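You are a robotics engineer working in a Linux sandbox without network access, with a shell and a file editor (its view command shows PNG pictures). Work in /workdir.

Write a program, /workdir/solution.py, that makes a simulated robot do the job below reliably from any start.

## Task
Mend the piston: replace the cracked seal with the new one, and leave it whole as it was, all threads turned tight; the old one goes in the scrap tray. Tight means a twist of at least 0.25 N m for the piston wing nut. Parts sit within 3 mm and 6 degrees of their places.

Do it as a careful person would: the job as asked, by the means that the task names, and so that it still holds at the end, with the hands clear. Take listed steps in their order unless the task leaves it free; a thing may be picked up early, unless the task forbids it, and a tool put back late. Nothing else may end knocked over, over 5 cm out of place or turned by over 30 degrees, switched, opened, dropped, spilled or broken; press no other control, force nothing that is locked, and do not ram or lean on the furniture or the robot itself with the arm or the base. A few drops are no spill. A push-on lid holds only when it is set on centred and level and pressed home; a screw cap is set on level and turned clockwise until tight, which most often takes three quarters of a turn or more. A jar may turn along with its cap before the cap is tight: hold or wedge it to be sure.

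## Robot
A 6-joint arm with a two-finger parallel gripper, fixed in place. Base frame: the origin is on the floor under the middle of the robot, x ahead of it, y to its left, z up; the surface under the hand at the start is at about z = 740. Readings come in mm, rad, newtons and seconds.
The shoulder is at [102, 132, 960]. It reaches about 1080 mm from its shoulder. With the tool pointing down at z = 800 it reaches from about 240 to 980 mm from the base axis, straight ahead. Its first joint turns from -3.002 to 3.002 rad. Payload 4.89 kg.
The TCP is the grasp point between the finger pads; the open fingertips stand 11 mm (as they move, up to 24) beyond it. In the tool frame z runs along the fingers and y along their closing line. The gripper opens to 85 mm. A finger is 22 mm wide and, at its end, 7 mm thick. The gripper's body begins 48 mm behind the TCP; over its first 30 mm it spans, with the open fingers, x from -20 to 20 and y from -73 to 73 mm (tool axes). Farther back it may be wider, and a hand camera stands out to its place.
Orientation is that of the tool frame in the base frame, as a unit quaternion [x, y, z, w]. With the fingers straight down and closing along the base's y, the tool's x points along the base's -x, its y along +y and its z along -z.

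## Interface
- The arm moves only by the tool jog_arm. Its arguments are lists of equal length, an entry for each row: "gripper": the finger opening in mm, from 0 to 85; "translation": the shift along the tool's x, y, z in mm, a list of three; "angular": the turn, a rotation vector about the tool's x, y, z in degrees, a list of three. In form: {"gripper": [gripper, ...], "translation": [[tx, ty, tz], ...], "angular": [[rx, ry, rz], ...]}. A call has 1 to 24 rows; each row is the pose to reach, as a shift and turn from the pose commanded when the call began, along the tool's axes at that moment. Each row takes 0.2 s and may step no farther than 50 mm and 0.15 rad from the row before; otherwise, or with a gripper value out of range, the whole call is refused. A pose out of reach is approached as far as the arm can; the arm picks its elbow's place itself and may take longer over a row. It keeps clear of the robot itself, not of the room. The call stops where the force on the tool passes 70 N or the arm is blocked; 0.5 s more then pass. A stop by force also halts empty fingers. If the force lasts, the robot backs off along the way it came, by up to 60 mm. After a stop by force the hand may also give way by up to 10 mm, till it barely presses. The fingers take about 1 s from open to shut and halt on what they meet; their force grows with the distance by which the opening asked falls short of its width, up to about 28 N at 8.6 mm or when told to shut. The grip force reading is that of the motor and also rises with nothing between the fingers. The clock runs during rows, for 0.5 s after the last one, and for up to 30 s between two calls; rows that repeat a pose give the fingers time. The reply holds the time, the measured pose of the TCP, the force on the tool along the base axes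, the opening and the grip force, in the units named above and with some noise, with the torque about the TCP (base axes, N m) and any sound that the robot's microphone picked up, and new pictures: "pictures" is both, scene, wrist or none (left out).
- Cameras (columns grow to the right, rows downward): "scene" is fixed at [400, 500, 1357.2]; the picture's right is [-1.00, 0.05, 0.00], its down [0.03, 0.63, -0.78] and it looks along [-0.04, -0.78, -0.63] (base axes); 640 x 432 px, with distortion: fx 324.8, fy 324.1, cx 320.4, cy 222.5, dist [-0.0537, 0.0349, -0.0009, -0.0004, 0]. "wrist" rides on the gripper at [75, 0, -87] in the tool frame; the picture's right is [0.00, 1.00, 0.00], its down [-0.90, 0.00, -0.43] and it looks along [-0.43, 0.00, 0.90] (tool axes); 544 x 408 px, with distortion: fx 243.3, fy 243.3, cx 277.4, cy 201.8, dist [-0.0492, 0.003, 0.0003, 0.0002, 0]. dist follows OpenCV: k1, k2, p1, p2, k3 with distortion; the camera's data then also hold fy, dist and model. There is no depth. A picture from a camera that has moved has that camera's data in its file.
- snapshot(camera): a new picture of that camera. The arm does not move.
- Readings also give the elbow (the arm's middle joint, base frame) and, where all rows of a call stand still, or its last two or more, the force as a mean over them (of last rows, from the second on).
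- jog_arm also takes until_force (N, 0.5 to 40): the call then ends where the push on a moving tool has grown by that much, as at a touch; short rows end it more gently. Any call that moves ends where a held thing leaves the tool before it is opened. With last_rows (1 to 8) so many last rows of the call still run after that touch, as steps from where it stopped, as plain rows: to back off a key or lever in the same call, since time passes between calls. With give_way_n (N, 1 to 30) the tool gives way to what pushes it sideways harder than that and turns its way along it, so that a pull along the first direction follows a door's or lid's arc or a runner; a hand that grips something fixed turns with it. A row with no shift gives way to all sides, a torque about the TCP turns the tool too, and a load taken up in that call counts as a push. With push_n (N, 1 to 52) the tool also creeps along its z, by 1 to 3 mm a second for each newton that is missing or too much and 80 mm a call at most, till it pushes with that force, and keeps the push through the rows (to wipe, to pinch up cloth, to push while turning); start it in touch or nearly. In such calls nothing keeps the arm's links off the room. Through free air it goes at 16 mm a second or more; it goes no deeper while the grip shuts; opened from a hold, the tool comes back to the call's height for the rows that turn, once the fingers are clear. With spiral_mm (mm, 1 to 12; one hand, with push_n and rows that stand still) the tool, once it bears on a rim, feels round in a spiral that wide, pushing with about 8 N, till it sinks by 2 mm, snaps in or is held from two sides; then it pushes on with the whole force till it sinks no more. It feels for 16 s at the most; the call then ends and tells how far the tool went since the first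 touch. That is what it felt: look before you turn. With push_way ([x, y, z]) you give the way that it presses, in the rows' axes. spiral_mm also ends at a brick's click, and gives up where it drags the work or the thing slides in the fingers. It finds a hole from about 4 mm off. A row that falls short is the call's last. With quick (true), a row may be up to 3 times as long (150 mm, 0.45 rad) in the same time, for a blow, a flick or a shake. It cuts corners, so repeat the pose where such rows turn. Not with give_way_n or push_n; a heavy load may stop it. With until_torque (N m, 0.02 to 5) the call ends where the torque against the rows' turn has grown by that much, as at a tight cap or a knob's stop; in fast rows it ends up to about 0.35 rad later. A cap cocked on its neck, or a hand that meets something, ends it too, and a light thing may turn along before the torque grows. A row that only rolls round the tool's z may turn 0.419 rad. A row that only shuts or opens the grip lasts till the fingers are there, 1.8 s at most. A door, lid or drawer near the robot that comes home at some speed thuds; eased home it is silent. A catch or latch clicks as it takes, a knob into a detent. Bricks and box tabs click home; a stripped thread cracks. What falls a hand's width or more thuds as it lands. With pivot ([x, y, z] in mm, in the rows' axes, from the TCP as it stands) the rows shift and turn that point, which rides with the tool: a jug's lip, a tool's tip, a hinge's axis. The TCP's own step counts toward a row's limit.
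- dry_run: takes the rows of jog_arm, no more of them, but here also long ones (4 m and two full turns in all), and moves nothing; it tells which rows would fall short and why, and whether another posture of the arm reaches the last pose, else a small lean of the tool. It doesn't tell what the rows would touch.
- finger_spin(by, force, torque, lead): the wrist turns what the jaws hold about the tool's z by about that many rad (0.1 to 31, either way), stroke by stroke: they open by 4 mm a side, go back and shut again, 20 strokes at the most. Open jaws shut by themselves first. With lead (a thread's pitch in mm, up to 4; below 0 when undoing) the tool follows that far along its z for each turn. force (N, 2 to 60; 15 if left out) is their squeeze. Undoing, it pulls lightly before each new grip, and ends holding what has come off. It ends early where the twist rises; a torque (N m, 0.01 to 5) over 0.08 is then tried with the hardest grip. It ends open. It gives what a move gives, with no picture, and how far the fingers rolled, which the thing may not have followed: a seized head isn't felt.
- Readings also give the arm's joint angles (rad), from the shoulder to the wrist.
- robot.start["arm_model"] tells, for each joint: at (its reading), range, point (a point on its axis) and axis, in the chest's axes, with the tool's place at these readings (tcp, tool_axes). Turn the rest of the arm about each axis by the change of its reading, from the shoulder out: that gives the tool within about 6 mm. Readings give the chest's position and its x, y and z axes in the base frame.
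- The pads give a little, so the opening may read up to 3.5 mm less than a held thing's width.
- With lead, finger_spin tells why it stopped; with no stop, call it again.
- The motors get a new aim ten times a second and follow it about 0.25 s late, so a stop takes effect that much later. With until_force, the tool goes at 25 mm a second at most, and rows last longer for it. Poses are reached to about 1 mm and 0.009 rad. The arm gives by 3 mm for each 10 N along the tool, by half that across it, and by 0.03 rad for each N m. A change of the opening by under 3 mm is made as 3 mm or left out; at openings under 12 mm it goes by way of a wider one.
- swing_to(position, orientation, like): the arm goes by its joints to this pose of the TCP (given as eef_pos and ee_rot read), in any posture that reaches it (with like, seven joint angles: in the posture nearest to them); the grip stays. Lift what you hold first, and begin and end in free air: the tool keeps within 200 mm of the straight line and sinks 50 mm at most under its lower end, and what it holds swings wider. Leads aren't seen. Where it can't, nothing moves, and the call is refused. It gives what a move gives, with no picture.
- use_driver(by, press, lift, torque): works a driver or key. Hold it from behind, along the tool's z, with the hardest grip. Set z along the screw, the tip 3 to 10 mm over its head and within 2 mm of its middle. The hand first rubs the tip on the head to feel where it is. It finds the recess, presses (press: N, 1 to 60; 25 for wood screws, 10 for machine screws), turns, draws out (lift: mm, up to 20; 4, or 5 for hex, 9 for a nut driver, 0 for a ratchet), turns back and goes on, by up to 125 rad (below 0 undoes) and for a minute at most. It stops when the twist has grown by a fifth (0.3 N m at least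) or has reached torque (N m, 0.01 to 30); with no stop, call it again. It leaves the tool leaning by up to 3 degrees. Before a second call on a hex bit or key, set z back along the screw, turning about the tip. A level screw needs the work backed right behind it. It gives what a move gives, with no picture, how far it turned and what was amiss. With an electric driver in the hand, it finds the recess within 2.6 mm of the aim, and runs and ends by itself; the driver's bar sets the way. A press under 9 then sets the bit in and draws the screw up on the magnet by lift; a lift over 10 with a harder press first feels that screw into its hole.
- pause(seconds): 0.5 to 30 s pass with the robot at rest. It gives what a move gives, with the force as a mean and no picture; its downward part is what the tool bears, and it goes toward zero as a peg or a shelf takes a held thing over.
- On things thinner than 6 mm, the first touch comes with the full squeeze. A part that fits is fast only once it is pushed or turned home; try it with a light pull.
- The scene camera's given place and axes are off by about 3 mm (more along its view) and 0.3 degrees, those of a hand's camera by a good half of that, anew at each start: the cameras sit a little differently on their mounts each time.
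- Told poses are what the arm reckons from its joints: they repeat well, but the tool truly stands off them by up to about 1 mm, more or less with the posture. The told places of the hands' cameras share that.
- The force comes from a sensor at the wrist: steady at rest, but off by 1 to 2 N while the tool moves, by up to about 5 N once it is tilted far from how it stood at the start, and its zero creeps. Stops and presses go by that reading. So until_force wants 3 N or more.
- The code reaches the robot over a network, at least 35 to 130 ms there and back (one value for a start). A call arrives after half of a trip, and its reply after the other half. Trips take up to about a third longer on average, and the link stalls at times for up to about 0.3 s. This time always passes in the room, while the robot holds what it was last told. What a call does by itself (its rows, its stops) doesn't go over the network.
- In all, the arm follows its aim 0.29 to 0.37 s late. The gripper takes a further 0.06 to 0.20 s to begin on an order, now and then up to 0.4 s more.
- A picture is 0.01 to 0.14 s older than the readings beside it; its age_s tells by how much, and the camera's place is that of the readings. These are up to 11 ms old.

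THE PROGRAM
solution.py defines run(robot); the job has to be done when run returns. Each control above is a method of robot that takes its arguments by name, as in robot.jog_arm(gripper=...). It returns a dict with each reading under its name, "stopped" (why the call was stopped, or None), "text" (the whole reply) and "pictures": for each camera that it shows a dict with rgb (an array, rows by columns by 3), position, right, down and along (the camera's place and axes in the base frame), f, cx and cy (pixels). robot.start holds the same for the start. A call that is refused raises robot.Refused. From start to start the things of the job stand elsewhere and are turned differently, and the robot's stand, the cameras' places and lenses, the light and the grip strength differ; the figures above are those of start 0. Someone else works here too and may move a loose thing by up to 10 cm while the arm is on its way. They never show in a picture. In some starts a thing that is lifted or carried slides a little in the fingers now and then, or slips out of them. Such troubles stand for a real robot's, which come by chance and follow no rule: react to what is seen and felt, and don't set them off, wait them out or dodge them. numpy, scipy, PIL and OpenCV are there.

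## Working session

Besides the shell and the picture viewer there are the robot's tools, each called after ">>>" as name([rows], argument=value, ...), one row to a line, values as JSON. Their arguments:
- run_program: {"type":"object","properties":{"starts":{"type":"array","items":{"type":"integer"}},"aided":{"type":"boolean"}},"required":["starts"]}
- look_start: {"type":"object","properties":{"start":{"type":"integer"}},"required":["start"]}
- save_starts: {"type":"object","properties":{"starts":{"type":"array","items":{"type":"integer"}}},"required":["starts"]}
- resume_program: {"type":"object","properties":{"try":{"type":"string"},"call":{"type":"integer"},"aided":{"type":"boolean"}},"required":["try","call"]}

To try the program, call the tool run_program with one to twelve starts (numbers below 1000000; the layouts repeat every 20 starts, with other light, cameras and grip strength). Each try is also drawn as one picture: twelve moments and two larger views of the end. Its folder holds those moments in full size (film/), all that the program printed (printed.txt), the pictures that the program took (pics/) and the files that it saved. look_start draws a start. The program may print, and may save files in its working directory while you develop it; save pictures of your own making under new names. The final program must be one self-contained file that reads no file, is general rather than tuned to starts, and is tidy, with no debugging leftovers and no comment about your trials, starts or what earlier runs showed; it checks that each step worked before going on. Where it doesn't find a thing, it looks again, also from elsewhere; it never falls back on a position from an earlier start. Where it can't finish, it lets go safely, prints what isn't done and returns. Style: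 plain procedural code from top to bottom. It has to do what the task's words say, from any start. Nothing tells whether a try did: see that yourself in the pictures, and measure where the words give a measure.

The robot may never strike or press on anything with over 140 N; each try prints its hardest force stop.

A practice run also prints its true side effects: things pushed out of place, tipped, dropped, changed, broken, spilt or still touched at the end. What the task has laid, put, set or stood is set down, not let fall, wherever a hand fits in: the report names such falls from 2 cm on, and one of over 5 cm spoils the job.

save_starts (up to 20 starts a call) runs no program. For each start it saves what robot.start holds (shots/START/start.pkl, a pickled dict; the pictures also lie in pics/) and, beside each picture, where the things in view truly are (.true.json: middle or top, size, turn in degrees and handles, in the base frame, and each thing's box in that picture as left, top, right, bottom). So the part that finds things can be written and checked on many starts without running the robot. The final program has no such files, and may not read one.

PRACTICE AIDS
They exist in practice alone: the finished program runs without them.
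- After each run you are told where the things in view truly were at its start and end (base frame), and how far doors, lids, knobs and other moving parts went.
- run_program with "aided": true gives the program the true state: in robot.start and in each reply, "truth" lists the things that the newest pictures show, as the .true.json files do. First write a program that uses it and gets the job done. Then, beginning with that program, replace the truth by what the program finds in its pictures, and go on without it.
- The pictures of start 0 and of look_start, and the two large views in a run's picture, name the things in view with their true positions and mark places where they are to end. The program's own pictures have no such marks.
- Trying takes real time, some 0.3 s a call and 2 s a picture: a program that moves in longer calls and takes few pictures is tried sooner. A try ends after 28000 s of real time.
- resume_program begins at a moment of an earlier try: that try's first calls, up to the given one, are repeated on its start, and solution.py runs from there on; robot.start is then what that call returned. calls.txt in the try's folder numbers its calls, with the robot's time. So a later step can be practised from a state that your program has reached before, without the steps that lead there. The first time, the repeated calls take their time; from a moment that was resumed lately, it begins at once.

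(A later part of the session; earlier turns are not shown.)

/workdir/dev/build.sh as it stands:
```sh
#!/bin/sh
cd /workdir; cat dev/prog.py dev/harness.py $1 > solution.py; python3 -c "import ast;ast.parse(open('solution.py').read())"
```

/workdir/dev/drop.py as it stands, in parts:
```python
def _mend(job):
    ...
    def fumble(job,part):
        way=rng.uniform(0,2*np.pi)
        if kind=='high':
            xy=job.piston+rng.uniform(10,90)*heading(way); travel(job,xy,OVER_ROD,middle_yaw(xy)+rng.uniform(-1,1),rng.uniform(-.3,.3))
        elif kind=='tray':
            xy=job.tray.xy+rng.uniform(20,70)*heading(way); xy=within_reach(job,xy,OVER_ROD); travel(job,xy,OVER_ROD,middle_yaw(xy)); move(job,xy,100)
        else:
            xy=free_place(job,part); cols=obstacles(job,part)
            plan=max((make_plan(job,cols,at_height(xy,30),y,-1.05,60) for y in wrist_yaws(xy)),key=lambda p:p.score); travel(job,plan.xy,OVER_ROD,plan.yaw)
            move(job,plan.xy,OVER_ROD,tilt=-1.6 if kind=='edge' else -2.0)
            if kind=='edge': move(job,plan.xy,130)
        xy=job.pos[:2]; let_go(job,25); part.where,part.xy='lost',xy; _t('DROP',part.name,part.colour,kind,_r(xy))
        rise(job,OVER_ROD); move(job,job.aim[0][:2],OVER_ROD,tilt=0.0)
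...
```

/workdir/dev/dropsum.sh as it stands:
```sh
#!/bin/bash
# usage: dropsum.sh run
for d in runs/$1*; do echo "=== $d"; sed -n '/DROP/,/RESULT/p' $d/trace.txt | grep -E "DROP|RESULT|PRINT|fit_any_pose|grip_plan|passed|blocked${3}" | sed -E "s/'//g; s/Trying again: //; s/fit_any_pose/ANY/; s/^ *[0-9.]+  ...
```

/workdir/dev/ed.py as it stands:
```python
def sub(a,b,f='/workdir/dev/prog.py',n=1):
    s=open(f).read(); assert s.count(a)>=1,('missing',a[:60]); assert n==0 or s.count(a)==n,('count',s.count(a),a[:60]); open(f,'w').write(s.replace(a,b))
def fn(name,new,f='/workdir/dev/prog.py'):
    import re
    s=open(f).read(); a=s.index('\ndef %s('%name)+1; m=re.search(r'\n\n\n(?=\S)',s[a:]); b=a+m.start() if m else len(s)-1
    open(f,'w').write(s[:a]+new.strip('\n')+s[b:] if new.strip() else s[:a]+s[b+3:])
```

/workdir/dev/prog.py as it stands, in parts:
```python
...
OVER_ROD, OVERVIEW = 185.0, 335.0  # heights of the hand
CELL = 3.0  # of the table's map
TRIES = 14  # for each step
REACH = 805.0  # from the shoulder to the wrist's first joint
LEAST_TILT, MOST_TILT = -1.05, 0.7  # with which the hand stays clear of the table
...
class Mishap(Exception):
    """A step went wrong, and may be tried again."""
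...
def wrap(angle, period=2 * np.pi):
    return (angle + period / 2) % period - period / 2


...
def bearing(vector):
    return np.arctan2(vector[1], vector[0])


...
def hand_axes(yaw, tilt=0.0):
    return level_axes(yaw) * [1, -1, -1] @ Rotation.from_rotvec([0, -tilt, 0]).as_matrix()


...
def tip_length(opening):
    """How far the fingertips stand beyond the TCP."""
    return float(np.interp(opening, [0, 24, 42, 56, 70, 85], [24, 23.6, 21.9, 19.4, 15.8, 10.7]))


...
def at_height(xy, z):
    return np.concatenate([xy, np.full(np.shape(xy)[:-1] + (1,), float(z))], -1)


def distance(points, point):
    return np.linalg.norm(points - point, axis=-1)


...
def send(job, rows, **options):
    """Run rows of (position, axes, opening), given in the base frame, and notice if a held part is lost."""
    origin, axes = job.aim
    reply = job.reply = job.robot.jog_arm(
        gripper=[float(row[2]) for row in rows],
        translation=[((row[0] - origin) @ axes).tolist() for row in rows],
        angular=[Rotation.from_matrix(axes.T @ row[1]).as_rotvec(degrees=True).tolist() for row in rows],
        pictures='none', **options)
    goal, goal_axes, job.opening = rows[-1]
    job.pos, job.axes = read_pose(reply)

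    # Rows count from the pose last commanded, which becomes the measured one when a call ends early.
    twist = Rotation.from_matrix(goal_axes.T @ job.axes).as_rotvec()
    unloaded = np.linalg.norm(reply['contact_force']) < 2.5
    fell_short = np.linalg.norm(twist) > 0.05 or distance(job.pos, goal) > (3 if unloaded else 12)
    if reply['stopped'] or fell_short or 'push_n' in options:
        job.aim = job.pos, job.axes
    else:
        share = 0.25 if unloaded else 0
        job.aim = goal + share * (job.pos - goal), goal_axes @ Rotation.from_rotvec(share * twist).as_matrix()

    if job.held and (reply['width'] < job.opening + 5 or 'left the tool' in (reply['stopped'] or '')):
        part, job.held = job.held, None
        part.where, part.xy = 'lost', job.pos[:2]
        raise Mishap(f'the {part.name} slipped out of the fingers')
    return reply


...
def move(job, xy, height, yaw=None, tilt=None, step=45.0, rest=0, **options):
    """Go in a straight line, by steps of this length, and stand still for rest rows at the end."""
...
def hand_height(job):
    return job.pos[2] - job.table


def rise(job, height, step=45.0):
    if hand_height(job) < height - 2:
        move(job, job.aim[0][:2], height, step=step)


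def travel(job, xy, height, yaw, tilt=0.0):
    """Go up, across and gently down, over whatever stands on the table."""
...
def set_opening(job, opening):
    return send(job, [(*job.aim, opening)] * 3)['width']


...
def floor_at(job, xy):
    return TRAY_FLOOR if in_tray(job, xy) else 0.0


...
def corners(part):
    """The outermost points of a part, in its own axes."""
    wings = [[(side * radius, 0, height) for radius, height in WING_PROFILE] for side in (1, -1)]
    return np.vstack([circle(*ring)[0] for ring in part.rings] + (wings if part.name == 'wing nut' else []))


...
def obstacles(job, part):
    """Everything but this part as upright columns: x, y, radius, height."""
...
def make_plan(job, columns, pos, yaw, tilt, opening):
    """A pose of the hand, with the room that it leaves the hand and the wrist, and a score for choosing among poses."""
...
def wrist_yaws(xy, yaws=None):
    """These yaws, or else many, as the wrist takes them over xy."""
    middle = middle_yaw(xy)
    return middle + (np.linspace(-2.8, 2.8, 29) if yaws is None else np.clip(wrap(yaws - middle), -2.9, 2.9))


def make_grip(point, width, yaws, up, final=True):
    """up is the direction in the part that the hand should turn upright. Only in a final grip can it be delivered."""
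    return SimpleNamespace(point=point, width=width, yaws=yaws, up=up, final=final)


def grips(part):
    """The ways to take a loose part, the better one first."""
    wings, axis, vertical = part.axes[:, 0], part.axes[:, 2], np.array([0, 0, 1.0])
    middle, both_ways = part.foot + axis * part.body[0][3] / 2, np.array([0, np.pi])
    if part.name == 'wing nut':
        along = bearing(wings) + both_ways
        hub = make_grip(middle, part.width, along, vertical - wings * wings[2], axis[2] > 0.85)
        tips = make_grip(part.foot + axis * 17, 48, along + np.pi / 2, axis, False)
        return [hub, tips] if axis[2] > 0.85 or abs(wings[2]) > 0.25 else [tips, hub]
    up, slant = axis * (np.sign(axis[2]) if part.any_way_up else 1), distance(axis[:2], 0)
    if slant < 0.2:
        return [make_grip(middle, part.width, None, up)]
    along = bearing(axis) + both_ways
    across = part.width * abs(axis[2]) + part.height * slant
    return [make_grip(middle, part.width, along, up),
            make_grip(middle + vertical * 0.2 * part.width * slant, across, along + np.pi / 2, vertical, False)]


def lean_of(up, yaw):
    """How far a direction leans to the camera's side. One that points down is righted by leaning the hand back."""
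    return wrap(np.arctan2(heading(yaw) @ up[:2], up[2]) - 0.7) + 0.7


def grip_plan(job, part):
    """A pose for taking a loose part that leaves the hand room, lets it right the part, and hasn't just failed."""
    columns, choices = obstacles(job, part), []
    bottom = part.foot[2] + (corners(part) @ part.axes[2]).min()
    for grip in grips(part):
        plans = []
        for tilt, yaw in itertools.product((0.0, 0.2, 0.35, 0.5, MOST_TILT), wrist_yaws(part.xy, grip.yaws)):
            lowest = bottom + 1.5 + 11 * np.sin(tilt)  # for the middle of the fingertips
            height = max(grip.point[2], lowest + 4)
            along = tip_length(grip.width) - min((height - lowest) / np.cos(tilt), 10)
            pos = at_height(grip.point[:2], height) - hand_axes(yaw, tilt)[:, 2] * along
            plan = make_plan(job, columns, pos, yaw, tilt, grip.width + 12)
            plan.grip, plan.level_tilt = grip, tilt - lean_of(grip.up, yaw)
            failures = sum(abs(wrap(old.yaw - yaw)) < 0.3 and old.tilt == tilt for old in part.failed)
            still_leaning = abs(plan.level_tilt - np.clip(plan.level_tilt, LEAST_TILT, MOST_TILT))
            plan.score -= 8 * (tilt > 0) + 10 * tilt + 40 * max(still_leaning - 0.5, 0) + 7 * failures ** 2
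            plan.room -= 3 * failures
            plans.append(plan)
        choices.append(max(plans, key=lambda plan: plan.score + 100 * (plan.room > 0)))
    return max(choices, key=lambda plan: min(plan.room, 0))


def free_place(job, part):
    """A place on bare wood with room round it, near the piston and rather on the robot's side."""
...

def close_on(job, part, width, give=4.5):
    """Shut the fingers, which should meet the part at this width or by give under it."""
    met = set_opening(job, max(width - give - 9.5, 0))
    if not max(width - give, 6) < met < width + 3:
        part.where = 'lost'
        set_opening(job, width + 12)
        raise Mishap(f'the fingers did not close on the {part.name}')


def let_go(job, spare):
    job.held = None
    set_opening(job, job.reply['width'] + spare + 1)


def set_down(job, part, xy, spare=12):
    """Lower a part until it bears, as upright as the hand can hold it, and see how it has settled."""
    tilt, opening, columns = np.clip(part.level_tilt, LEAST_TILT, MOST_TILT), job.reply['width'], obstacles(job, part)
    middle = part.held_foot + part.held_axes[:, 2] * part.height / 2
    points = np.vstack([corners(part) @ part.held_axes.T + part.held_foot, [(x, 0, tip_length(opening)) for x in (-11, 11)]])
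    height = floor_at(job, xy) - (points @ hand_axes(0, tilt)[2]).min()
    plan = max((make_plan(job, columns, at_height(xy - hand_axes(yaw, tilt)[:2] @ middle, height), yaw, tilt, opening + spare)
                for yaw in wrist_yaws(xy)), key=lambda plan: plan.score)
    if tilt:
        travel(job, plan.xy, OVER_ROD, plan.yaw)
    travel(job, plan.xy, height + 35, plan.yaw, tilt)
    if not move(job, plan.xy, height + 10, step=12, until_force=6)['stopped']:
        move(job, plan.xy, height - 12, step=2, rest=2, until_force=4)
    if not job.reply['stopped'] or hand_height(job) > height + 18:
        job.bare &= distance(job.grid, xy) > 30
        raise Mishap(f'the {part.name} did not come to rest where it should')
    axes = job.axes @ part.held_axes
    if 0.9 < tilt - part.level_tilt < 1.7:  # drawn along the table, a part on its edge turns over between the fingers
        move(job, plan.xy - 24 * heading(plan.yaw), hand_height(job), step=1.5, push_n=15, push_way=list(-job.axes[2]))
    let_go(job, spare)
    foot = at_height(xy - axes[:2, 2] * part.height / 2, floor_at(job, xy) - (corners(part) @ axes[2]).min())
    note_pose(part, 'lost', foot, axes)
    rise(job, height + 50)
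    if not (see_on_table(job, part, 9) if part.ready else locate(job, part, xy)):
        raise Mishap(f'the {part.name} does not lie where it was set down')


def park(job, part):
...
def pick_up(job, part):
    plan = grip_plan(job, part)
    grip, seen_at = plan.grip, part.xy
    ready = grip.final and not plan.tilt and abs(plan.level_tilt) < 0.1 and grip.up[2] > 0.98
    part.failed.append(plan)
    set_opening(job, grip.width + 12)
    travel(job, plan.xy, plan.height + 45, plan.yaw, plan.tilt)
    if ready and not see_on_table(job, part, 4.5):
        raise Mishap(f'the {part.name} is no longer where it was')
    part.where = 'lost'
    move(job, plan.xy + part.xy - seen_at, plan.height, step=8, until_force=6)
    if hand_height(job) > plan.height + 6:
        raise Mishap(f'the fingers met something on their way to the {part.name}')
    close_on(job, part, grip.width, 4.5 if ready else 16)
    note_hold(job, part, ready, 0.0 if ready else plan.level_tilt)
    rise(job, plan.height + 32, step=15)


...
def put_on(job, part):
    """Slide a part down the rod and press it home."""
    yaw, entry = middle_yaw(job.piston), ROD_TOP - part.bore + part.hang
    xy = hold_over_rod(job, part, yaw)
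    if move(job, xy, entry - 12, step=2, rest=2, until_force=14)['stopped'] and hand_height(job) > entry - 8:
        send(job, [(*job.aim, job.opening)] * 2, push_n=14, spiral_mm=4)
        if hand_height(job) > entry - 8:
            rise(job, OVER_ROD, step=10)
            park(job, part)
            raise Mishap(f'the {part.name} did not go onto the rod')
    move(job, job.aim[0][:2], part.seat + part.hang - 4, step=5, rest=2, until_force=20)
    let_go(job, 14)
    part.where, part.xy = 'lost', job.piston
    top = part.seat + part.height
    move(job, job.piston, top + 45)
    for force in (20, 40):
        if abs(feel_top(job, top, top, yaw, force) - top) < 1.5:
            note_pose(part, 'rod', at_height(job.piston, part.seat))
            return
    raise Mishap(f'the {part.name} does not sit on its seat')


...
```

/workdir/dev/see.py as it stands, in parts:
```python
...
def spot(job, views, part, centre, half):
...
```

```bash
cd /workdir; dev/dropsum.sh 021 150 "|jog set_down|note_hold"
```

```text
=== runs/021_start1
p14 DROP seal tan flip [543.3, -171.0]
p20 ANY seal [545.8, -258.2] q 0.51 m 0.69 lean 0 ERR ([1.1, -0.3, 1.5], 0)
p20   plan w56 yaw 2.4 tilt 0.00 level 0.00 room 20.0 h 20.9
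p21 note_hold seal 54.8 hang 21.2 level 0.0 True
p22    jog set_down<park [542.5, -171.5, 761.4] [0.0, 0.1, 0.9] 0.01 54.8 stopped in row 7: the force on the tool changed by as much a []
p23 RESULT seal tan (0, np.float64(1.1))
p23 DROP wing nut brass edge [603.8, -50.9]
p34 ANY wing nut [536.8, -36.2] q 0.32 m 0.5 lean 1 ERR ([0.6, -0.5, 0.1], 0)
p34   plan w24 yaw 2.7 tilt 0.00 level 0.00 room 20.0 h 25.1
p35 note_hold wing nut 23.5 hang 25.0 level 0.0 True
p36    jog set_down<park [617.2, -45.2, 765.2] [0.0, 0.2, 0.8] 0.0 23.5 stopped in row 8: the force on the tool changed by as much a []
p37 RESULT wing nut brass (0, np.float64(0.5))
p38 DROP wing nut brass flip [618.4, -45.3]
p44 ANY wing nut [683.8, 2.7] q 0.32 m 0.49 lean 1 ERR ([0.4, -0.0, -1.2], 0)
p44   plan w24 yaw 3.7 tilt 0.00 level 0.00 room 20.0 h 25.1
p45 note_hold wing nut 23.5 hang 24.9 level 0.0 True
p46    jog set_down<park [603.5, -51.4, 765.3] [-0.3, 0.8, 1.2] -0.01 23.5 stopped in row 7: the force on the tool changed by as much a []
p47 RESULT wing nut brass (0, np.float64(0.2))
p48 DROP seal tan flip [584.6, -249.6]
p54 ANY seal [602.8, -318.2] q 0.36 m 0.54 lean 179 ERR None
p54   plan w56 yaw 2.8 tilt 0.70 level -2.45 room 20.0 h 23.4
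p54 note_hold seal 55.2 hang 12.95 level -2.45 False
p55    jog set_down<park [543.3, -179.1, 925.7] [-0.4, 0.2, -0.2] 0.0 30.5 stopped in row 4: the held thing left the tool; the commande [heard: thud]
p55 PRINT the seal slipped out of the fingers.
p61 ANY seal [611.8, -216.2] q 0.54 m 0.72 lean 1 ERR ([0.7, -0.2, 1.0], 0)
p61   plan w56 yaw 3.5 tilt 0.50 level 0.50 room 5.7 h 23.8
p61 note_hold seal 54.8 hang 24.12 level 0.5 False
p62    jog set_down<park [536.3, -125.7, 763.9] [-0.1, 0.7, 1.2] -0.01 54.8 stopped in row 7: the force on the tool changed by as much a []
p65 ANY seal [542.8, -129.2] q 0.49 m 0.67 lean 1 ERR ([0.5, -0.7, 0.7], 0)
p65   plan w56 yaw 3.2 tilt 0.00 level 0.00 room 20.0 h 20.9
p66 note_hold seal 55.5 hang 21.0 level 0.0 True
p67    jog set_down<park [543.2, -130.3, 761.1] [-0.1, 0.0, 0.9] 0.0 55.5 stopped in row 8: the force on the tool changed by as much a []
p68 RESULT seal tan (0, np.float64(0.2))
=== runs/021_start5
p18 DROP seal tan flip [653.1, -54.6]
p24 ANY seal [753.6, 16.9] q 0.47 m 0.65 lean 1 ERR ([-0.4, -0.6, 1.0], 0)
p24   plan w56 yaw 2.9 tilt 0.00 level 0.00 room 20.0 h 20.9
p25 note_hold seal 54.4 hang 21.0 level 0.0 True
p26    jog set_down<park [591.6, -172.0, 761.9] [-0.2, 0.0, 0.8] 0.0 54.4 stopped in row 8: the force on the tool changed by as much a []
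p27 RESULT seal tan (0, np.float64(1.0))
p27 DROP wing nut brass edge [651.8, -249.8]
p33 ANY wing nut [573.6, -202.0] q 0.45 m 0.62 lean 91 ERR ([-0.6, -1.6, -0.2], 90)
p33   plan w48 yaw 1.1 tilt 0.00 level -1.58 room 8.1 h 22.8
p33 PRINT the fingers did not close on the wing nut.
p39 ANY wing nut [561.6, -226.0] q 0.35 m 0.49 lean 3 ERR ([-0.6, -0.3, -1.9], 0)
p39   plan w24 yaw 1.6 tilt 0.00 level 0.00 room 14.2 h 25.1
p40 note_hold wing nut 23.7 hang 25.3 level 0.0 True
p41    jog set_down<park [651.8, -250.4, 766.3] [-0.3, -0.4, 0.6] 0.01 23.7 stopped in row 7: the force on the tool changed by as much a []
p42 RESULT wing nut brass (0, np.float64(0.1))
p43 DROP wing nut brass flip [651.4, -250.9]
p49 ANY wing nut [651.6, -262.0] q 0.34 m 0.51 lean 177 ERR None
p49   plan w48 yaw 3.1 tilt 0.70 level -2.42 room 12.0 h 24.5
p49 note_hold wing nut 48.0 hang 7.12 level -2.42 False
p50    jog set_down<park [662.6, -43.8, 762.2] [1.8, -2.1, 3.0] -0.36 48.0 stopped in row 8: the force on the tool changed by as much a []
p50    jog set_down<park [680.7, -29.9, 760.7] [-1.0, -5.8, 12.3] -0.46 48.0  []
p53 ANY wing nut [663.6, -37.0] q 0.43 m 0.67 lean 90 ERR ([1.0, -0.6, -0.2], 90)
p53   plan w24 yaw 2.2 tilt 0.00 level -0.46 room 20.0 h 25.6
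p53 note_hold wing nut 15.2 hang 14.08 level -0.46 False
p54    jog set_down<park [652.9, -43.2, 767.1] [0.2, -1.0, 1.9] -0.05 14.7 stopped in row 7: the force on the tool changed by as much a []
p57 ANY wing nut [651.6, -55.0] q 0.43 m 0.64 lean 91 ERR ([-0.6, -0.3, -1.3], 90)
p57   plan w24 yaw 3.7 tilt 0.00 level 0.40 room 15.4 h 25.7
p57 note_hold wing nut 15.2 hang 14.8 level 0.4 False
p58    jog set_down<park [648.2, -44.7, 767.2] [0.2, 0.6, -1.7] -0.03 14.7 stopped in row 8: the force on the tool changed by as much a []
p61 ANY wing nut [654.6, -55.0] q 0.43 m 0.67 lean 90 ERR ([0.7, -0.0, 0.0], 90)
p61   plan w24 yaw 2.9 tilt 0.00 level -0.46 room 20.0 h 25.6
p61 note_hold wing nut 15.2 hang 13.81 level -0.46 False
p62    jog set_down<park [653.4, -44.3, 767.3] [0.2, -1.3, 2.5] -0.07 15.2 stopped in row 7: the force on the tool changed by as much a []
p65 ANY wing nut [651.6, -55.0] q 0.43 m 0.67 lean 89 ERR ([0.0, -0.8, -0.4], 90)
p65   plan w24 yaw 3.7 tilt 0.00 level 0.42 room 13.9 h 25.5
p65 note_hold wing nut 15.7 hang 14.39 level 0.42 False
p66    jog set_down<park [647.7, -44.3, 767.3] [0.2, 0.6, -1.5] 0.0 15.7 stopped in row 7: the force on the tool changed by as much a []
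p69 ANY wing nut [651.6, -52.0] q 0.45 m 0.69 lean 91 ERR ([-0.2, -0.4, 0.6], 90)
p69   plan w24 yaw 2.9 tilt 0.00 level -0.46 room 20.0 h 25.7
p69 note_hold wing nut 15.7 hang 13.94 level -0.46 False
p70    jog set_down<park [652.6, -44.3, 767.1] [0.3, -1.3, 2.4] -0.06 15.7 stopped in row 7: the force on the tool changed by as much a []
p73 ANY wing nut [651.6, -55.0] q 0.43 m 0.67 lean 90 ERR ([-0.4, -0.9, 0.2], 90)
p73 RESULT GIVEUP wing nut the wing nut could not be handled
p74 DROP seal tan flip [731.7, -42.8]
p80 ANY seal [756.6, -25.0] q 0.33 m 0.51 lean 180 ERR ([-0.3, -0.9, 1.0], 180)
p80   plan w56 yaw 2.8 tilt 0.70 level -2.44 room 19.3 h 23.4
p80 note_hold seal 55.2 hang 13.47 level -2.44 False
p81    jog set_down<park [592.1, -189.2, 775.3] [1.5, -0.9, 0.1] 0.24 55.2 stopped in row 8: the force on the tool changed by as much a []
p81    jog set_down<park [591.7, -213.5, 764.1] [-0.4, 2.0, 6.3] 0.32 54.7  []
p84 ANY seal [588.6, -202.0] q 0.47 m 0.65 lean 1 ERR ([-0.4, -1.5, 0.3], 0)
p84   plan w56 yaw 2.5 tilt 0.00 level 0.00 room 20.0 h 20.9
p85 note_hold seal 54.7 hang 20.6 level 0.0 True
p86    jog set_down<park [591.4, -172.3, 761.5] [-0.1, -0.7, -0.3] 0.03 54.7 stopped in row 7: the force on the tool changed by as much a []
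p87 RESULT seal tan (0, np.float64(0.8))
```

```bash
cd /workdir; cat > /tmp/e5.py <<'E'
import sys; sys.path.insert(0,'dev')
from ed import *
fn('make_grip','''
def make_grip(point, width, yaws, up, final=False, tilts=(0.0, 0.2, 0.35, 0.5, MOST_TILT)):
    """up is the direction in the part that the hand should turn upright. Only in a final grip can it be delivered."""
    return SimpleNamespace(point=point, width=width, yaws=yaws, up=up, final=final, tilts=tilts)
''')
fn('grips','''
def grips(part):
    """The ways to take a loose part. The first can right it; the second only gets it out of a tight spot."""
    axis, vertical = part.axes[:, 2], np.array([0, 0, 1.0])
    middle, slant = part.foot + axis * part.body[0][3] / 2, distance(axis[:2], 0)
    if part.name == 'wing nut':
        along = bearing(part.axes[:, 0]) + np.array([0, np.pi])
        hub = make_grip(middle, part.width, along, vertical, final=axis[2] > 0.85)
        if abs(axis[2]) < 0.35:  # on its side, one wing lies too low: the fingers' edges take the hub below the wings
            return [make_grip(part.foot - axis * 6, part.width, along + np.pi / 2, axis, tilts=[0.0]), hub]
        tips = make_grip(part.foot + axis * 16, 48, along + np.pi / 2, axis)
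        return [hub, tips] if hub.final else [tips, hub]
    up = axis * (np.sign(axis[2]) if part.any_way_up else 1)
    if slant < 0.2:
        return [make_grip(middle, part.width, None, up, final=True)]
    along, across = bearing(axis) + np.array([0, np.pi]), part.width * abs(axis[2]) + part.height * slant
    return [make_grip(middle, part.width, along, up),
            make_grip(middle + vertical * 0.2 * part.width * slant, across, along + np.pi / 2, vertical)]
''')
fn('grip_plan','''
def pad_point(grip, bottom, tilt):
    """Where the grip's point lies in the tool's axes, with the fingers as deep as the part's bottom lets them."""
    high, sin, cos = max(grip.point[2] - bottom - 1.5, 1), np.sin(tilt), np.cos(tilt)
    inset = min(high / (sin + cos), 11) if tilt else 11  # from the pads' lower edge
    return np.array([11 - inset, 0, tip_length(grip.width) - min((high - inset * sin) / cos, 10)])


def grip_plan(job, part):
    """A pose for taking a loose part that leaves the hand room, lets it right the part, and hasn't just failed."""
    columns, choices = obstacles(job, part), []
    bottom = part.foot[2] + (corners(part) @ part.axes[2]).min()
    for grip in grips(part):
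        plans = []
        for tilt, yaw in itertools.product(grip.tilts, wrist_yaws(part.xy, grip.yaws)):
            pos = grip.point - hand_axes(yaw, tilt) @ pad_point(grip, bottom, tilt)
            plan = make_plan(job, columns, pos, yaw, tilt, grip.width + 12)
            plan.grip, plan.level_tilt = grip, tilt - lean_of(grip.up, yaw)
            failures = sum(abs(wrap(old.yaw - yaw)) < 0.3 and old.tilt == tilt for old in part.failed)
            still_leaning = abs(plan.level_tilt - np.clip(plan.level_tilt, LEAST_TILT, MOST_TILT))
            plan.score -= 8 * (tilt > 0) + 10 * tilt + 40 * max(still_leaning - 0.5, 0) + 7 * failures ** 2
            plan.room -= 3 * failures
            plans.append(plan)
        choices.append(max(plans, key=lambda plan: plan.score + 100 * (plan.room > 0)))
    return max(choices, key=lambda plan: min(plan.room, 0))
''')
D='/workdir/dev/drop.py'
sub("""        elif kind=='tray':""","""        elif kind[0]=='t' and kind[1:].isdigit():
            global grips
            park(job,part); g=grips
            def grips(p):
                t=g(p)[1]; t.tilts=[0.7]; return [t]
            try: pick_up(job,part)
            finally: grips=g
            xy=free_place(job,part); cols=obstacles(job,part); tl=0.7-np.radians(int(kind[1:]))
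            plan=max((make_plan(job,cols,at_height(xy,30),y,-1.05,60) for y in wrist_yaws(xy)),key=lambda p:p.score); travel(job,plan.xy,OVER_ROD,plan.yaw)
            move(job,plan.xy,OVER_ROD,tilt=tl); move(job,plan.xy,20,step=10,until_force=5); rise(job,hand_height(job)+4)
        elif kind=='tray':""",D)
E
python3 /tmp/e5.py
cat > dev/dropcfg.py <<'E'

SEED=0; TRIES=6; PLAN=[(0,'t95'),(0,'t122'),(0,'t95'),(0,'t122'),(0,'high'),(0,'high')]
E
dev/build.sh "dev/dropcfg.py dev/drop.py"
```

```text
(no output)
```

>>> run_program(starts=[1,6], aided=true)

```text
start 1: the program ran to its end; ended at 1531 s after 698 calls; force stops 0; side effects: none; picture: runs/022_start1/film.png
truly, at the start (base frame, mm): seal middle [567.0, -44.0, 747.0], turned -150.0 degrees; piston spacer middle [650.0, -150.0, 841.0], turned -90.0 degrees; seal middle [650.0, -150.0, 850.0], turned -90.0 degrees; brass follower middle [650.0, -150.0, 862.0], turned -90.0 degrees; piston wing nut middle [650.0, -150.0, 878.0], turned -90.0 degrees; cracked seal middle [650.0, -150.0, 822.0], turned -90.0 degrees; scrap top [715.0, -238.0, 744.0], turned -118.0 degrees; scrap tray middle [715.0, -238.0, 753.0], turned -118.0 degrees
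truly, at the end (base frame, mm): seal middle [567.0, -44.0, 747.0], turned -150.0 degrees; piston spacer middle [650.0, -150.0, 841.0], turned -90.0 degrees; seal middle [650.0, -150.0, 850.0], turned -90.0 degrees; brass follower middle [650.0, -150.0, 862.0], turned -90.0 degrees; piston wing nut middle [543.0, -129.0, 751.0], turned 151.0 degrees; cracked seal middle [650.0, -150.0, 822.0], turned -90.0 degrees; scrap top [715.0, -238.0, 744.0], turned -118.0 degrees; scrap tray middle [715.0, -238.0, 753.0], turned -118.0 degrees
calls 698 pics 135 t 1530.6

start 6: the program ran to its end; ended at 1384 s after 627 calls; force stops 0; side effects: none; picture: runs/022_start6/film.png
truly, at the start (base frame, mm): seal middle [570.0, 4.0, 747.0], turned -75.0 degrees; piston spacer middle [650.0, -100.0, 841.0], turned -90.0 degrees; seal middle [650.0, -100.0, 850.0], turned -90.0 degrees; brass follower middle [650.0, -100.0, 862.0], turned -90.0 degrees; piston wing nut middle [650.0, -100.0, 878.0], turned -90.0 degrees; cracked seal middle [650.0, -100.0, 822.0], turned -90.0 degrees; scrap top [749.0, -223.0, 744.0], turned -103.0 degrees; post knob middle [520.0, -545.0, 753.0], turned -90.0 degrees; lettered back board middle [675.0, -542.0, 794.0], turned 0.0 degrees; post knob middle [520.0, -605.0, 753.0], turned -90.0 degrees
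truly, at the end (base frame, mm): seal middle [568.0, -1.0, 747.0], turned -75.0 degrees; piston spacer middle [650.0, -100.0, 841.0], turned -90.0 degrees; seal middle [650.0, -100.0, 850.0], turned -90.0 degrees; brass follower middle [650.0, -100.0, 862.0], turned -90.0 degrees; piston wing nut middle [603.0, -199.0, 751.0], turned -67.0 degrees; cracked seal middle [650.0, -100.0, 822.0], turned -90.0 degrees; scrap top [749.0, -223.0, 744.0], turned -103.0 degrees; scrap tray middle [749.0, -223.0, 753.0], turned -103.0 degrees; lettered back board middle [675.0, -542.0, 794.0], turned 0.0 degrees; pump piston leaflet middle [988.0, -168.0, 873.0], turned -82.0 degrees
calls 627 pics 119 t 1383.5
```

```bash
cd /workdir; dev/dropsum.sh 022 120 "|note_hold" | grep -vE "level 0.0 True|level 0.00 room"
```

```text
=== runs/022_start1
p15 DROP wing nut brass t95 [542.7, -171.1]
p21 ANY wing nut [539.8, -177.2] q 0.39 m 0.53 lean 121 ERR ([1.6, 0.0, -1.9], 130)
p21   plan w48 yaw 4.5 tilt 0.70 level -1.41 room 20.0 h 24.5
p21 note_hold wing nut 48.0 hang 19.5 level -1.41 False
p25 ANY wing nut [587.8, -246.2] q 0.37 m 0.55 lean 3 ERR ([0.1, -0.0, 0.4], 0)
p27 PRINT the wing nut slipped out of the fingers.
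p33 ANY wing nut [584.8, -240.2] q 0.38 m 0.56 lean 4 ERR ([0.6, 0.2, 0.9], 0)
p36 RESULT wing nut brass (0, np.float64(0.7))
p47 DROP wing nut brass t122 [575.5, -231.1]
p53 ANY wing nut [587.8, -198.2] q 0.36 m 0.54 lean 4 ERR ([0.9, -0.1, 1.0], 0)
p53   plan w24 yaw 2.6 tilt 0.50 level 0.50 room 0.5 h 27.5
p53 note_hold wing nut 23.5 hang 25.74 level 0.5 False
p57 ANY wing nut [539.8, -132.2] q 0.32 m 0.5 lean 2 ERR ([0.6, 0.0, -0.1], 0)
p60 RESULT wing nut brass (0, np.float64(0.7))
p63 DROP wing nut brass t95 [542.9, -128.8]
p69 ANY wing nut [539.8, -132.2] q 0.38 m 0.55 lean 123 ERR ([1.2, -0.1, -1.4], 130)
p69   plan w48 yaw 4.1 tilt 0.70 level -1.45 room 20.0 h 24.5
p69 note_hold wing nut 48.0 hang 18.75 level -1.45 False
p73 ANY wing nut [572.8, -237.2] q 0.37 m 0.55 lean 3 ERR ([0.3, -0.1, 0.5], 0)
p76 RESULT wing nut brass (0, np.float64(0.4))
p79 DROP wing nut brass t122 [573.2, -228.7]
p85 ANY wing nut [587.8, -198.2] q 0.37 m 0.55 lean 5 ERR ([1.0, -0.1, 0.8], 0)
p85   plan w48 yaw 3.8 tilt 0.35 level 0.35 room 20.0 h 26.2
p85 PRINT the fingers did not close on the wing nut.
p91 ANY wing nut [485.8, -195.2] q 0.32 m 0.5 lean 2 ERR ([0.1, 0.1, 0.0], 0)
p94 RESULT wing nut brass (0, np.float64(0.3))
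p95 DROP wing nut brass high [577.4, -184.5]
p101 ANY wing nut [605.8, -270.2] q 0.4 m 0.58 lean 88 ERR ([0.5, -0.3, 0.4], 90)
p101   plan w24 yaw -0.0 tilt 0.00 level -1.54 room 20.0 h 25.2
p101 note_hold wing nut 22.0 hang 13.03 level -1.54 False
p105 ANY wing nut [551.8, -147.2] q 0.2 m 0.4 lean 133 ERR ([1.0, -1.4, 2.2], 130)
p105   plan w48 yaw 1.7 tilt 0.70 level -1.63 room 9.6 h 24.5
p105 note_hold wing nut 48.0 hang 16.79 level -1.63 False
p109 ANY wing nut [542.8, -183.2] q 0.38 m 0.56 lean 4 ERR ([0.3, 0.2, -0.1], 0)
p112 RESULT wing nut brass (0, np.float64(0.8))
p113 DROP wing nut brass high [650.6, -237.4]
p119 ANY wing nut [599.8, -186.2] q 0.24 m 0.42 lean 129 ERR ([0.9, -0.5, 0.1], 130)
p119   plan w24 yaw 2.9 tilt 0.70 level 0.70 room -1.0 h 26.6
p119 note_hold wing nut 11.2 hang 14.13 level 0.7 False
p123 ANY wing nut [545.8, -129.2] q 0.37 m 0.6 lean 91 ERR ([0.6, -0.2, -0.2], 90)
p123   plan w24 yaw 1.1 tilt 0.00 level -1.58 room 12.9 h 25.8
p123 note_hold wing nut 22.0 hang 13.68 level -1.58 False
p127 ANY wing nut [533.8, -105.2] q 0.24 m 0.44 lean 128 ERR ([1.5, -1.2, -1.1], 130)
p127   plan w48 yaw 1.3 tilt 0.70 level -1.53 room 12.0 h 24.5
p127 note_hold wing nut 48.0 hang 17.59 level -1.53 False
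p131 ANY wing nut [542.8, -135.2] q 0.32 m 0.5 lean 3 ERR ([1.0, -0.2, -0.5], 0)
p134 RESULT wing nut brass (0, np.float64(0.9))
=== runs/022_start6
p15 DROP wing nut brass t95 [601.6, -199.3]
p21 ANY wing nut [599.0, -205.3] q 0.33 m 0.51 lean 121 ERR ([-0.2, -0.4, 1.1], 130)
p21   plan w48 yaw 4.5 tilt 0.70 level -1.41 room 20.0 h 24.5
p21 note_hold wing nut 48.0 hang 18.7 level -1.41 False
p25 ANY wing nut [545.0, -127.3] q 0.38 m 0.56 lean 4 ERR ([-0.6, 0.0, -0.0], 0)
p26 PRINT the wing nut is no longer where it was.
p32 ANY wing nut [569.0, -181.3] q 0.39 m 0.56 lean 4 ERR ([-0.8, 0.0, -0.9], 0)
p35 RESULT wing nut brass (0, np.float64(1.0))
p38 DROP wing nut brass t122 [542.2, -79.5]
p44 ANY wing nut [557.0, -43.3] q 0.36 m 0.52 lean 0 ERR ([0.0, -0.9, -1.8], 0)
p47 RESULT wing nut brass (0, np.float64(0.8))
p50 DROP wing nut brass t95 [602.3, -199.4]
p56 ANY wing nut [599.0, -205.3] q 0.32 m 0.5 lean 121 ERR ([-0.1, -1.2, 0.5], 130)
p56   plan w48 yaw 4.4 tilt 0.70 level -1.42 room 20.0 h 24.5
p56 note_hold wing nut 48.0 hang 19.06 level -1.42 False
p60 ANY wing nut [545.0, -130.3] q 0.36 m 0.54 lean 4 ERR ([-0.6, -0.1, 0.0], 0)
p63 RESULT wing nut brass (0, np.float64(1.2))
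p66 DROP wing nut brass t122 [542.2, -121.6]
p72 ANY wing nut [542.0, -82.3] q 0.34 m 0.5 lean 4 ERR ([-0.3, -0.3, -0.9], 0)
p75 RESULT wing nut brass (0, np.float64(1.0))
p76 DROP wing nut brass high [628.1, -162.8]
p82 ANY wing nut [635.0, -235.3] q 0.31 m 0.49 lean 111 ERR ([0.8, 0.3, 4.9], 130)
p82   plan w48 yaw 0.6 tilt 0.35 level -1.59 room 6.4 h 24.8
p82 note_hold wing nut 47.3 hang 11.81 level -1.59 False
p83 PRINT the wing nut slipped out of the fingers.
p89 ANY wing nut [515.0, -118.3] q 0.36 m 0.51 lean 2 ERR ([-0.1, 0.0, -2.0], 0)
p92 RESULT wing nut brass (0, np.float64(0.9))
p93 DROP wing nut brass high [708.5, -62.1]
p99 ANY wing nut [773.0, -133.3] q 0.38 m 0.56 lean 177 ERR ([-0.1, 0.1, -0.2], 180)
p99   plan w48 yaw 4.0 tilt 0.00 level -3.12 room 6.1 h 22.3
p99 note_hold wing nut 47.5 hang -1.8 level -3.12 False
p103 ANY wing nut [599.0, -199.3] q 0.46 m 0.69 lean 90 ERR ([0.1, -1.2, 0.6], 90)
p103   plan w24 yaw 1.3 tilt 0.00 level -1.57 room 6.2 h 25.6
p103 note_hold wing nut 22.0 hang 13.7 level -1.57 False
p107 ANY wing nut [617.0, -178.3] q 0.28 m 0.48 lean 133 ERR ([0.4, -0.1, -0.8], 130)
p107   plan w48 yaw 4.6 tilt 0.35 level 2.68 room 8.2 h 24.8
p107 note_hold wing nut 48.0 hang 3.1 level 2.68 False
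p111 ANY wing nut [608.0, -202.3] q 0.37 m 0.58 lean 125 ERR ([-0.3, 0.6, -1.4], 130)
p111   plan w48 yaw -0.2 tilt 0.70 level -1.48 room 4.6 h 24.5
p111 note_hold wing nut 48.0 hang 18.1 level -1.48 False
p115 ANY wing nut [602.0, -205.3] q 0.37 m 0.55 lean 1 ERR ([-0.8, -0.6, -0.6], 0)
p118 RESULT wing nut brass (0, np.float64(0.7))
```

```bash
cd /workdir; cat > /tmp/e6.py <<'E'
import sys; sys.path.insert(0,'dev')
from ed import *
sub("reply['width'] < job.opening + 5 or","reply['width'] < job.opening + 2 or")
fn('make_grip','''
def make_grip(point, width, yaws, up, final=False, squeeze=40, tilts=(0.0, 0.2, 0.35, 0.5, MOST_TILT)):
    """up is the direction in the part that the hand should turn upright. Only in a final grip can it be delivered."""
    return SimpleNamespace(point=point, width=width, yaws=yaws, up=up, final=final, tilts=tilts,
                           squeeze=SQUEEZE if final else squeeze)
''')
sub("tips = make_grip(part.foot + axis * 16, 48, along + np.pi / 2, axis)","tips = make_grip(part.foot + axis * 16, 48, along + np.pi / 2, axis, squeeze=6)")
sub("TRIES = 14  # for each step\n","SQUEEZE = 14.0  # how far under a part's width the fingers are sent\nTRIES = 14  # for each step\n")
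fn('close_on','''
def close_on(job, part, width, squeeze=SQUEEZE):
    if not max(width - 0.4 * squeeze, 6) < set_opening(job, max(width - squeeze, 0)) < width + 3:
        part.where = 'lost'
        set_opening(job, width + 12)
        raise Mishap(f'the fingers did not close on the {part.name}')
''')
sub("close_on(job, part, grip.width, 4.5 if ready else 16)","close_on(job, part, grip.width, grip.squeeze)")
fn('let_go','''
def let_go(job, opening):
    job.held = None
    set_opening(job, opening)
''')
sub("let_go(job, 14)","let_go(job, part.width + 14)")
sub("let_go(job, spare)","let_go(job, opening)")
sub("""    tilt, opening, columns = np.clip(part.level_tilt, LEAST_TILT, MOST_TILT), job.reply['width'], obstacles(job, part)
    middle = part.held_foot + part.held_axes[:, 2] * part.height / 2
    points = np.vstack([corners(part) @ part.held_axes.T + part.held_foot, [(x, 0, tip_length(opening)) for x in (-11, 11)]])
    height = floor_at(job, xy) - (points @ hand_axes(0, tilt)[2]).min()
    plan = max((make_plan(job, columns, at_height(xy - hand_axes(yaw, tilt)[:2] @ middle, height), yaw, tilt, opening + spare)
                for yaw in wrist_yaws(xy)), key=lambda plan: plan.score)
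""","""    tilt, columns = np.clip(part.level_tilt, LEAST_TILT, MOST_TILT), obstacles(job, part)
    points = corners(part) @ part.held_axes.T + part.held_foot
    fingertips = [(x, 0, tip_length(job.reply['width'])) for x in (-11, 11)]
    height = floor_at(job, xy) - (np.vstack([points, fingertips]) @ hand_axes(0, tilt)[2]).min()
    middle, opening = part.held_foot + part.held_axes[:, 2] * part.height / 2, np.ptp(points[:, 1]) + spare
    plans = [make_plan(job, columns, at_height(xy - hand_axes(yaw, tilt)[:2] @ middle, height), yaw, tilt, opening)
             for yaw in wrist_yaws(xy)]
    plan = max(plans, key=lambda plan: plan.score)
""")
sub("plan.score + 100 * (plan.room > 0)))\n    return max(choices, key=lambda plan: min(plan.room, 0))","plan.score + 100 * (plan.room > -2)))\n    return max(choices, key=lambda plan: min(plan.room, -2))")
sub("let_go(job,25)","let_go(job,min(job.reply['width']+25,85))",'/workdir/dev/drop.py')
E
python3 /tmp/e6.py
cat > dev/dropcfg.py <<'E'

SEED=1; TRIES=8; PLAN=[(0,'high'),(1,'edge high'),(2,'flip high'),(3,'edge'),(4,'flip high'),(3,'high tray'),(2,'edge tray'),(0,'edge tray')]
E
dev/build.sh "dev/dropcfg.py dev/drop.py"
```

```text
(no output)
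```

>>> run_program(starts=[3,10,14,18], aided=true)

```text
start 3: the program ran to its end; ended at 1735 s after 797 calls; force stops 0; side effects: none; picture: runs/023_start3/film.png
truly, at the start (base frame, mm): seal middle [524.0, -94.0, 747.0], turned -144.0 degrees; piston spacer middle [600.0, -200.0, 841.0], turned -90.0 degrees; seal middle [600.0, -200.0, 850.0], turned -90.0 degrees; brass follower middle [600.0, -200.0, 862.0], turned -90.0 degrees; piston wing nut middle [600.0, -200.0, 878.0], turned -90.0 degrees; cracked seal middle [600.0, -200.0, 822.0], turned -90.0 degrees; scrap top [707.0, -224.0, 744.0], turned -101.0 degrees; post knob middle [470.0, -645.0, 753.0], turned -90.0 degrees; post knob middle [470.0, -705.0, 753.0], turned -90.0 degrees; lettered back board middle [625.0, -642.0, 794.0], turned 0.0 degrees
truly, at the end (base frame, mm): seal middle [521.0, -91.0, 747.0], turned -144.0 degrees; piston spacer middle [466.0, -299.0, 752.0], turned -122.0 degrees; seal middle [552.0, -299.0, 747.0], turned -67.0 degrees; brass follower middle [615.0, -88.0, 745.0], turned -125.0 degrees; piston wing nut middle [657.0, -17.0, 762.0], turned -40.0 degrees; cracked seal middle [574.0, -18.0, 747.0], turned -13.0 degrees; scrap top [643.0, -55.0, 753.0], turned 73.0 degrees; scrap tray middle [644.0, -55.0, 762.0], turned 73.0 degrees; pump piston leaflet middle [933.0, -242.0, 873.0], turned -93.0 degrees
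calls 797 pics 171 t 1735.0

start 10: the program ran to its end; ended at 1824 s after 802 calls; force stops 0; side effects: none; picture: runs/023_start10/film.png
truly, at the start (base frame, mm): seal middle [565.0, -41.0, 747.0], turned 113.0 degrees; piston spacer middle [650.0, -100.0, 841.0], turned -90.0 degrees; seal middle [650.0, -100.0, 850.0], turned -90.0 degrees; brass follower middle [650.0, -100.0, 862.0], turned -90.0 degrees; piston wing nut middle [650.0, -100.0, 878.0], turned -90.0 degrees; cracked seal middle [650.0, -100.0, 822.0], turned -90.0 degrees; scrap top [737.0, -166.0, 744.0], turned -78.0 degrees; scrap tray middle [737.0, -166.0, 753.0], turned -78.0 degrees
truly, at the end (base frame, mm): seal middle [565.0, -41.0, 747.0], turned 113.0 degrees; piston spacer middle [707.0, -86.0, 752.0], turned -28.0 degrees; seal middle [589.0, -291.0, 751.0], turned -108.0 degrees; brass follower middle [551.0, -148.0, 745.0], turned 53.0 degrees; piston wing nut middle [572.0, -339.0, 755.0], turned -175.0 degrees; cracked seal middle [615.0, -204.0, 747.0], turned 175.0 degrees; scrap top [565.0, -302.0, 744.0], turned -131.0 degrees; scrap tray middle [565.0, -302.0, 753.0], turned -131.0 degrees; lettered back board middle [675.0, -542.0, 794.0], turned 0.0 degrees; post knob middle [520.0, -545.0, 753.0], turned -90.0 degrees; sloping side board middle [675.0, -580.0, 785.0], turned 0.0 degrees; board holder middle [675.0, -580.0, 754.0], turned 0.0 degrees; sloping side board middle [675.0, -618.0, 785.0], turned 0.0 degrees; post knob middle [520.0, -605.0, 753.0], turned -90.0 degrees; pump piston leaflet middle [948.0, -100.0, 873.0], turned -86.0 degrees
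calls 802 pics 199 t 1824.0

start 14: the program ran to its end; ended at 852 s after 422 calls; force stops 0; side effects: none; picture: runs/023_start14/film.png
truly, at the start (base frame, mm): seal middle [647.0, -229.0, 747.0], turned 159.0 degrees; piston spacer middle [700.0, -250.0, 841.0], turned -90.0 degrees; seal middle [700.0, -250.0, 850.0], turned -90.0 degrees; brass follower middle [700.0, -250.0, 862.0], turned -90.0 degrees; piston wing nut middle [700.0, -250.0, 878.0], turned -90.0 degrees; cracked seal middle [700.0, -250.0, 822.0], turned -90.0 degrees; scrap top [795.0, -361.0, 744.0], turned 177.0 degrees
truly, at the end (base frame, mm): seal middle [641.0, -251.0, 747.0], turned 166.0 degrees; piston spacer middle [765.0, -159.0, 752.0], turned -128.0 degrees; seal middle [577.0, -311.0, 747.0], turned 179.0 degrees; brass follower middle [685.0, -140.0, 745.0], turned -82.0 degrees; piston wing nut middle [652.0, -351.0, 751.0], turned -67.0 degrees; cracked seal middle [601.0, -154.0, 747.0], turned -118.0 degrees; scrap top [799.0, -375.0, 744.0], turned 172.0 degrees; scrap tray middle [799.0, -375.0, 753.0], turned 172.0 degrees; pump piston leaflet middle [1023.0, -314.0, 873.0], turned -102.0 degrees
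calls 422 pics 79 t 851.8

start 18: the program ran to its end; ended at 1429 s after 659 calls; force stops 0; side effects: none; picture: runs/023_start18/film.png
truly, at the start (base frame, mm): seal middle [624.0, 12.0, 747.0], turned 48.0 degrees; piston spacer middle [700.0, -100.0, 841.0], turned -90.0 degrees; seal middle [700.0, -100.0, 850.0], turned -90.0 degrees; brass follower middle [700.0, -100.0, 862.0], turned -90.0 degrees; piston wing nut middle [700.0, -100.0, 878.0], turned -90.0 degrees; cracked seal middle [700.0, -100.0, 822.0], turned -90.0 degrees; scrap top [700.0, -225.0, 744.0], turned 37.0 degrees; scrap tray middle [700.0, -225.0, 753.0], turned 37.0 degrees
truly, at the end (base frame, mm): 
calls 659 pics 138 t 1428.6
```

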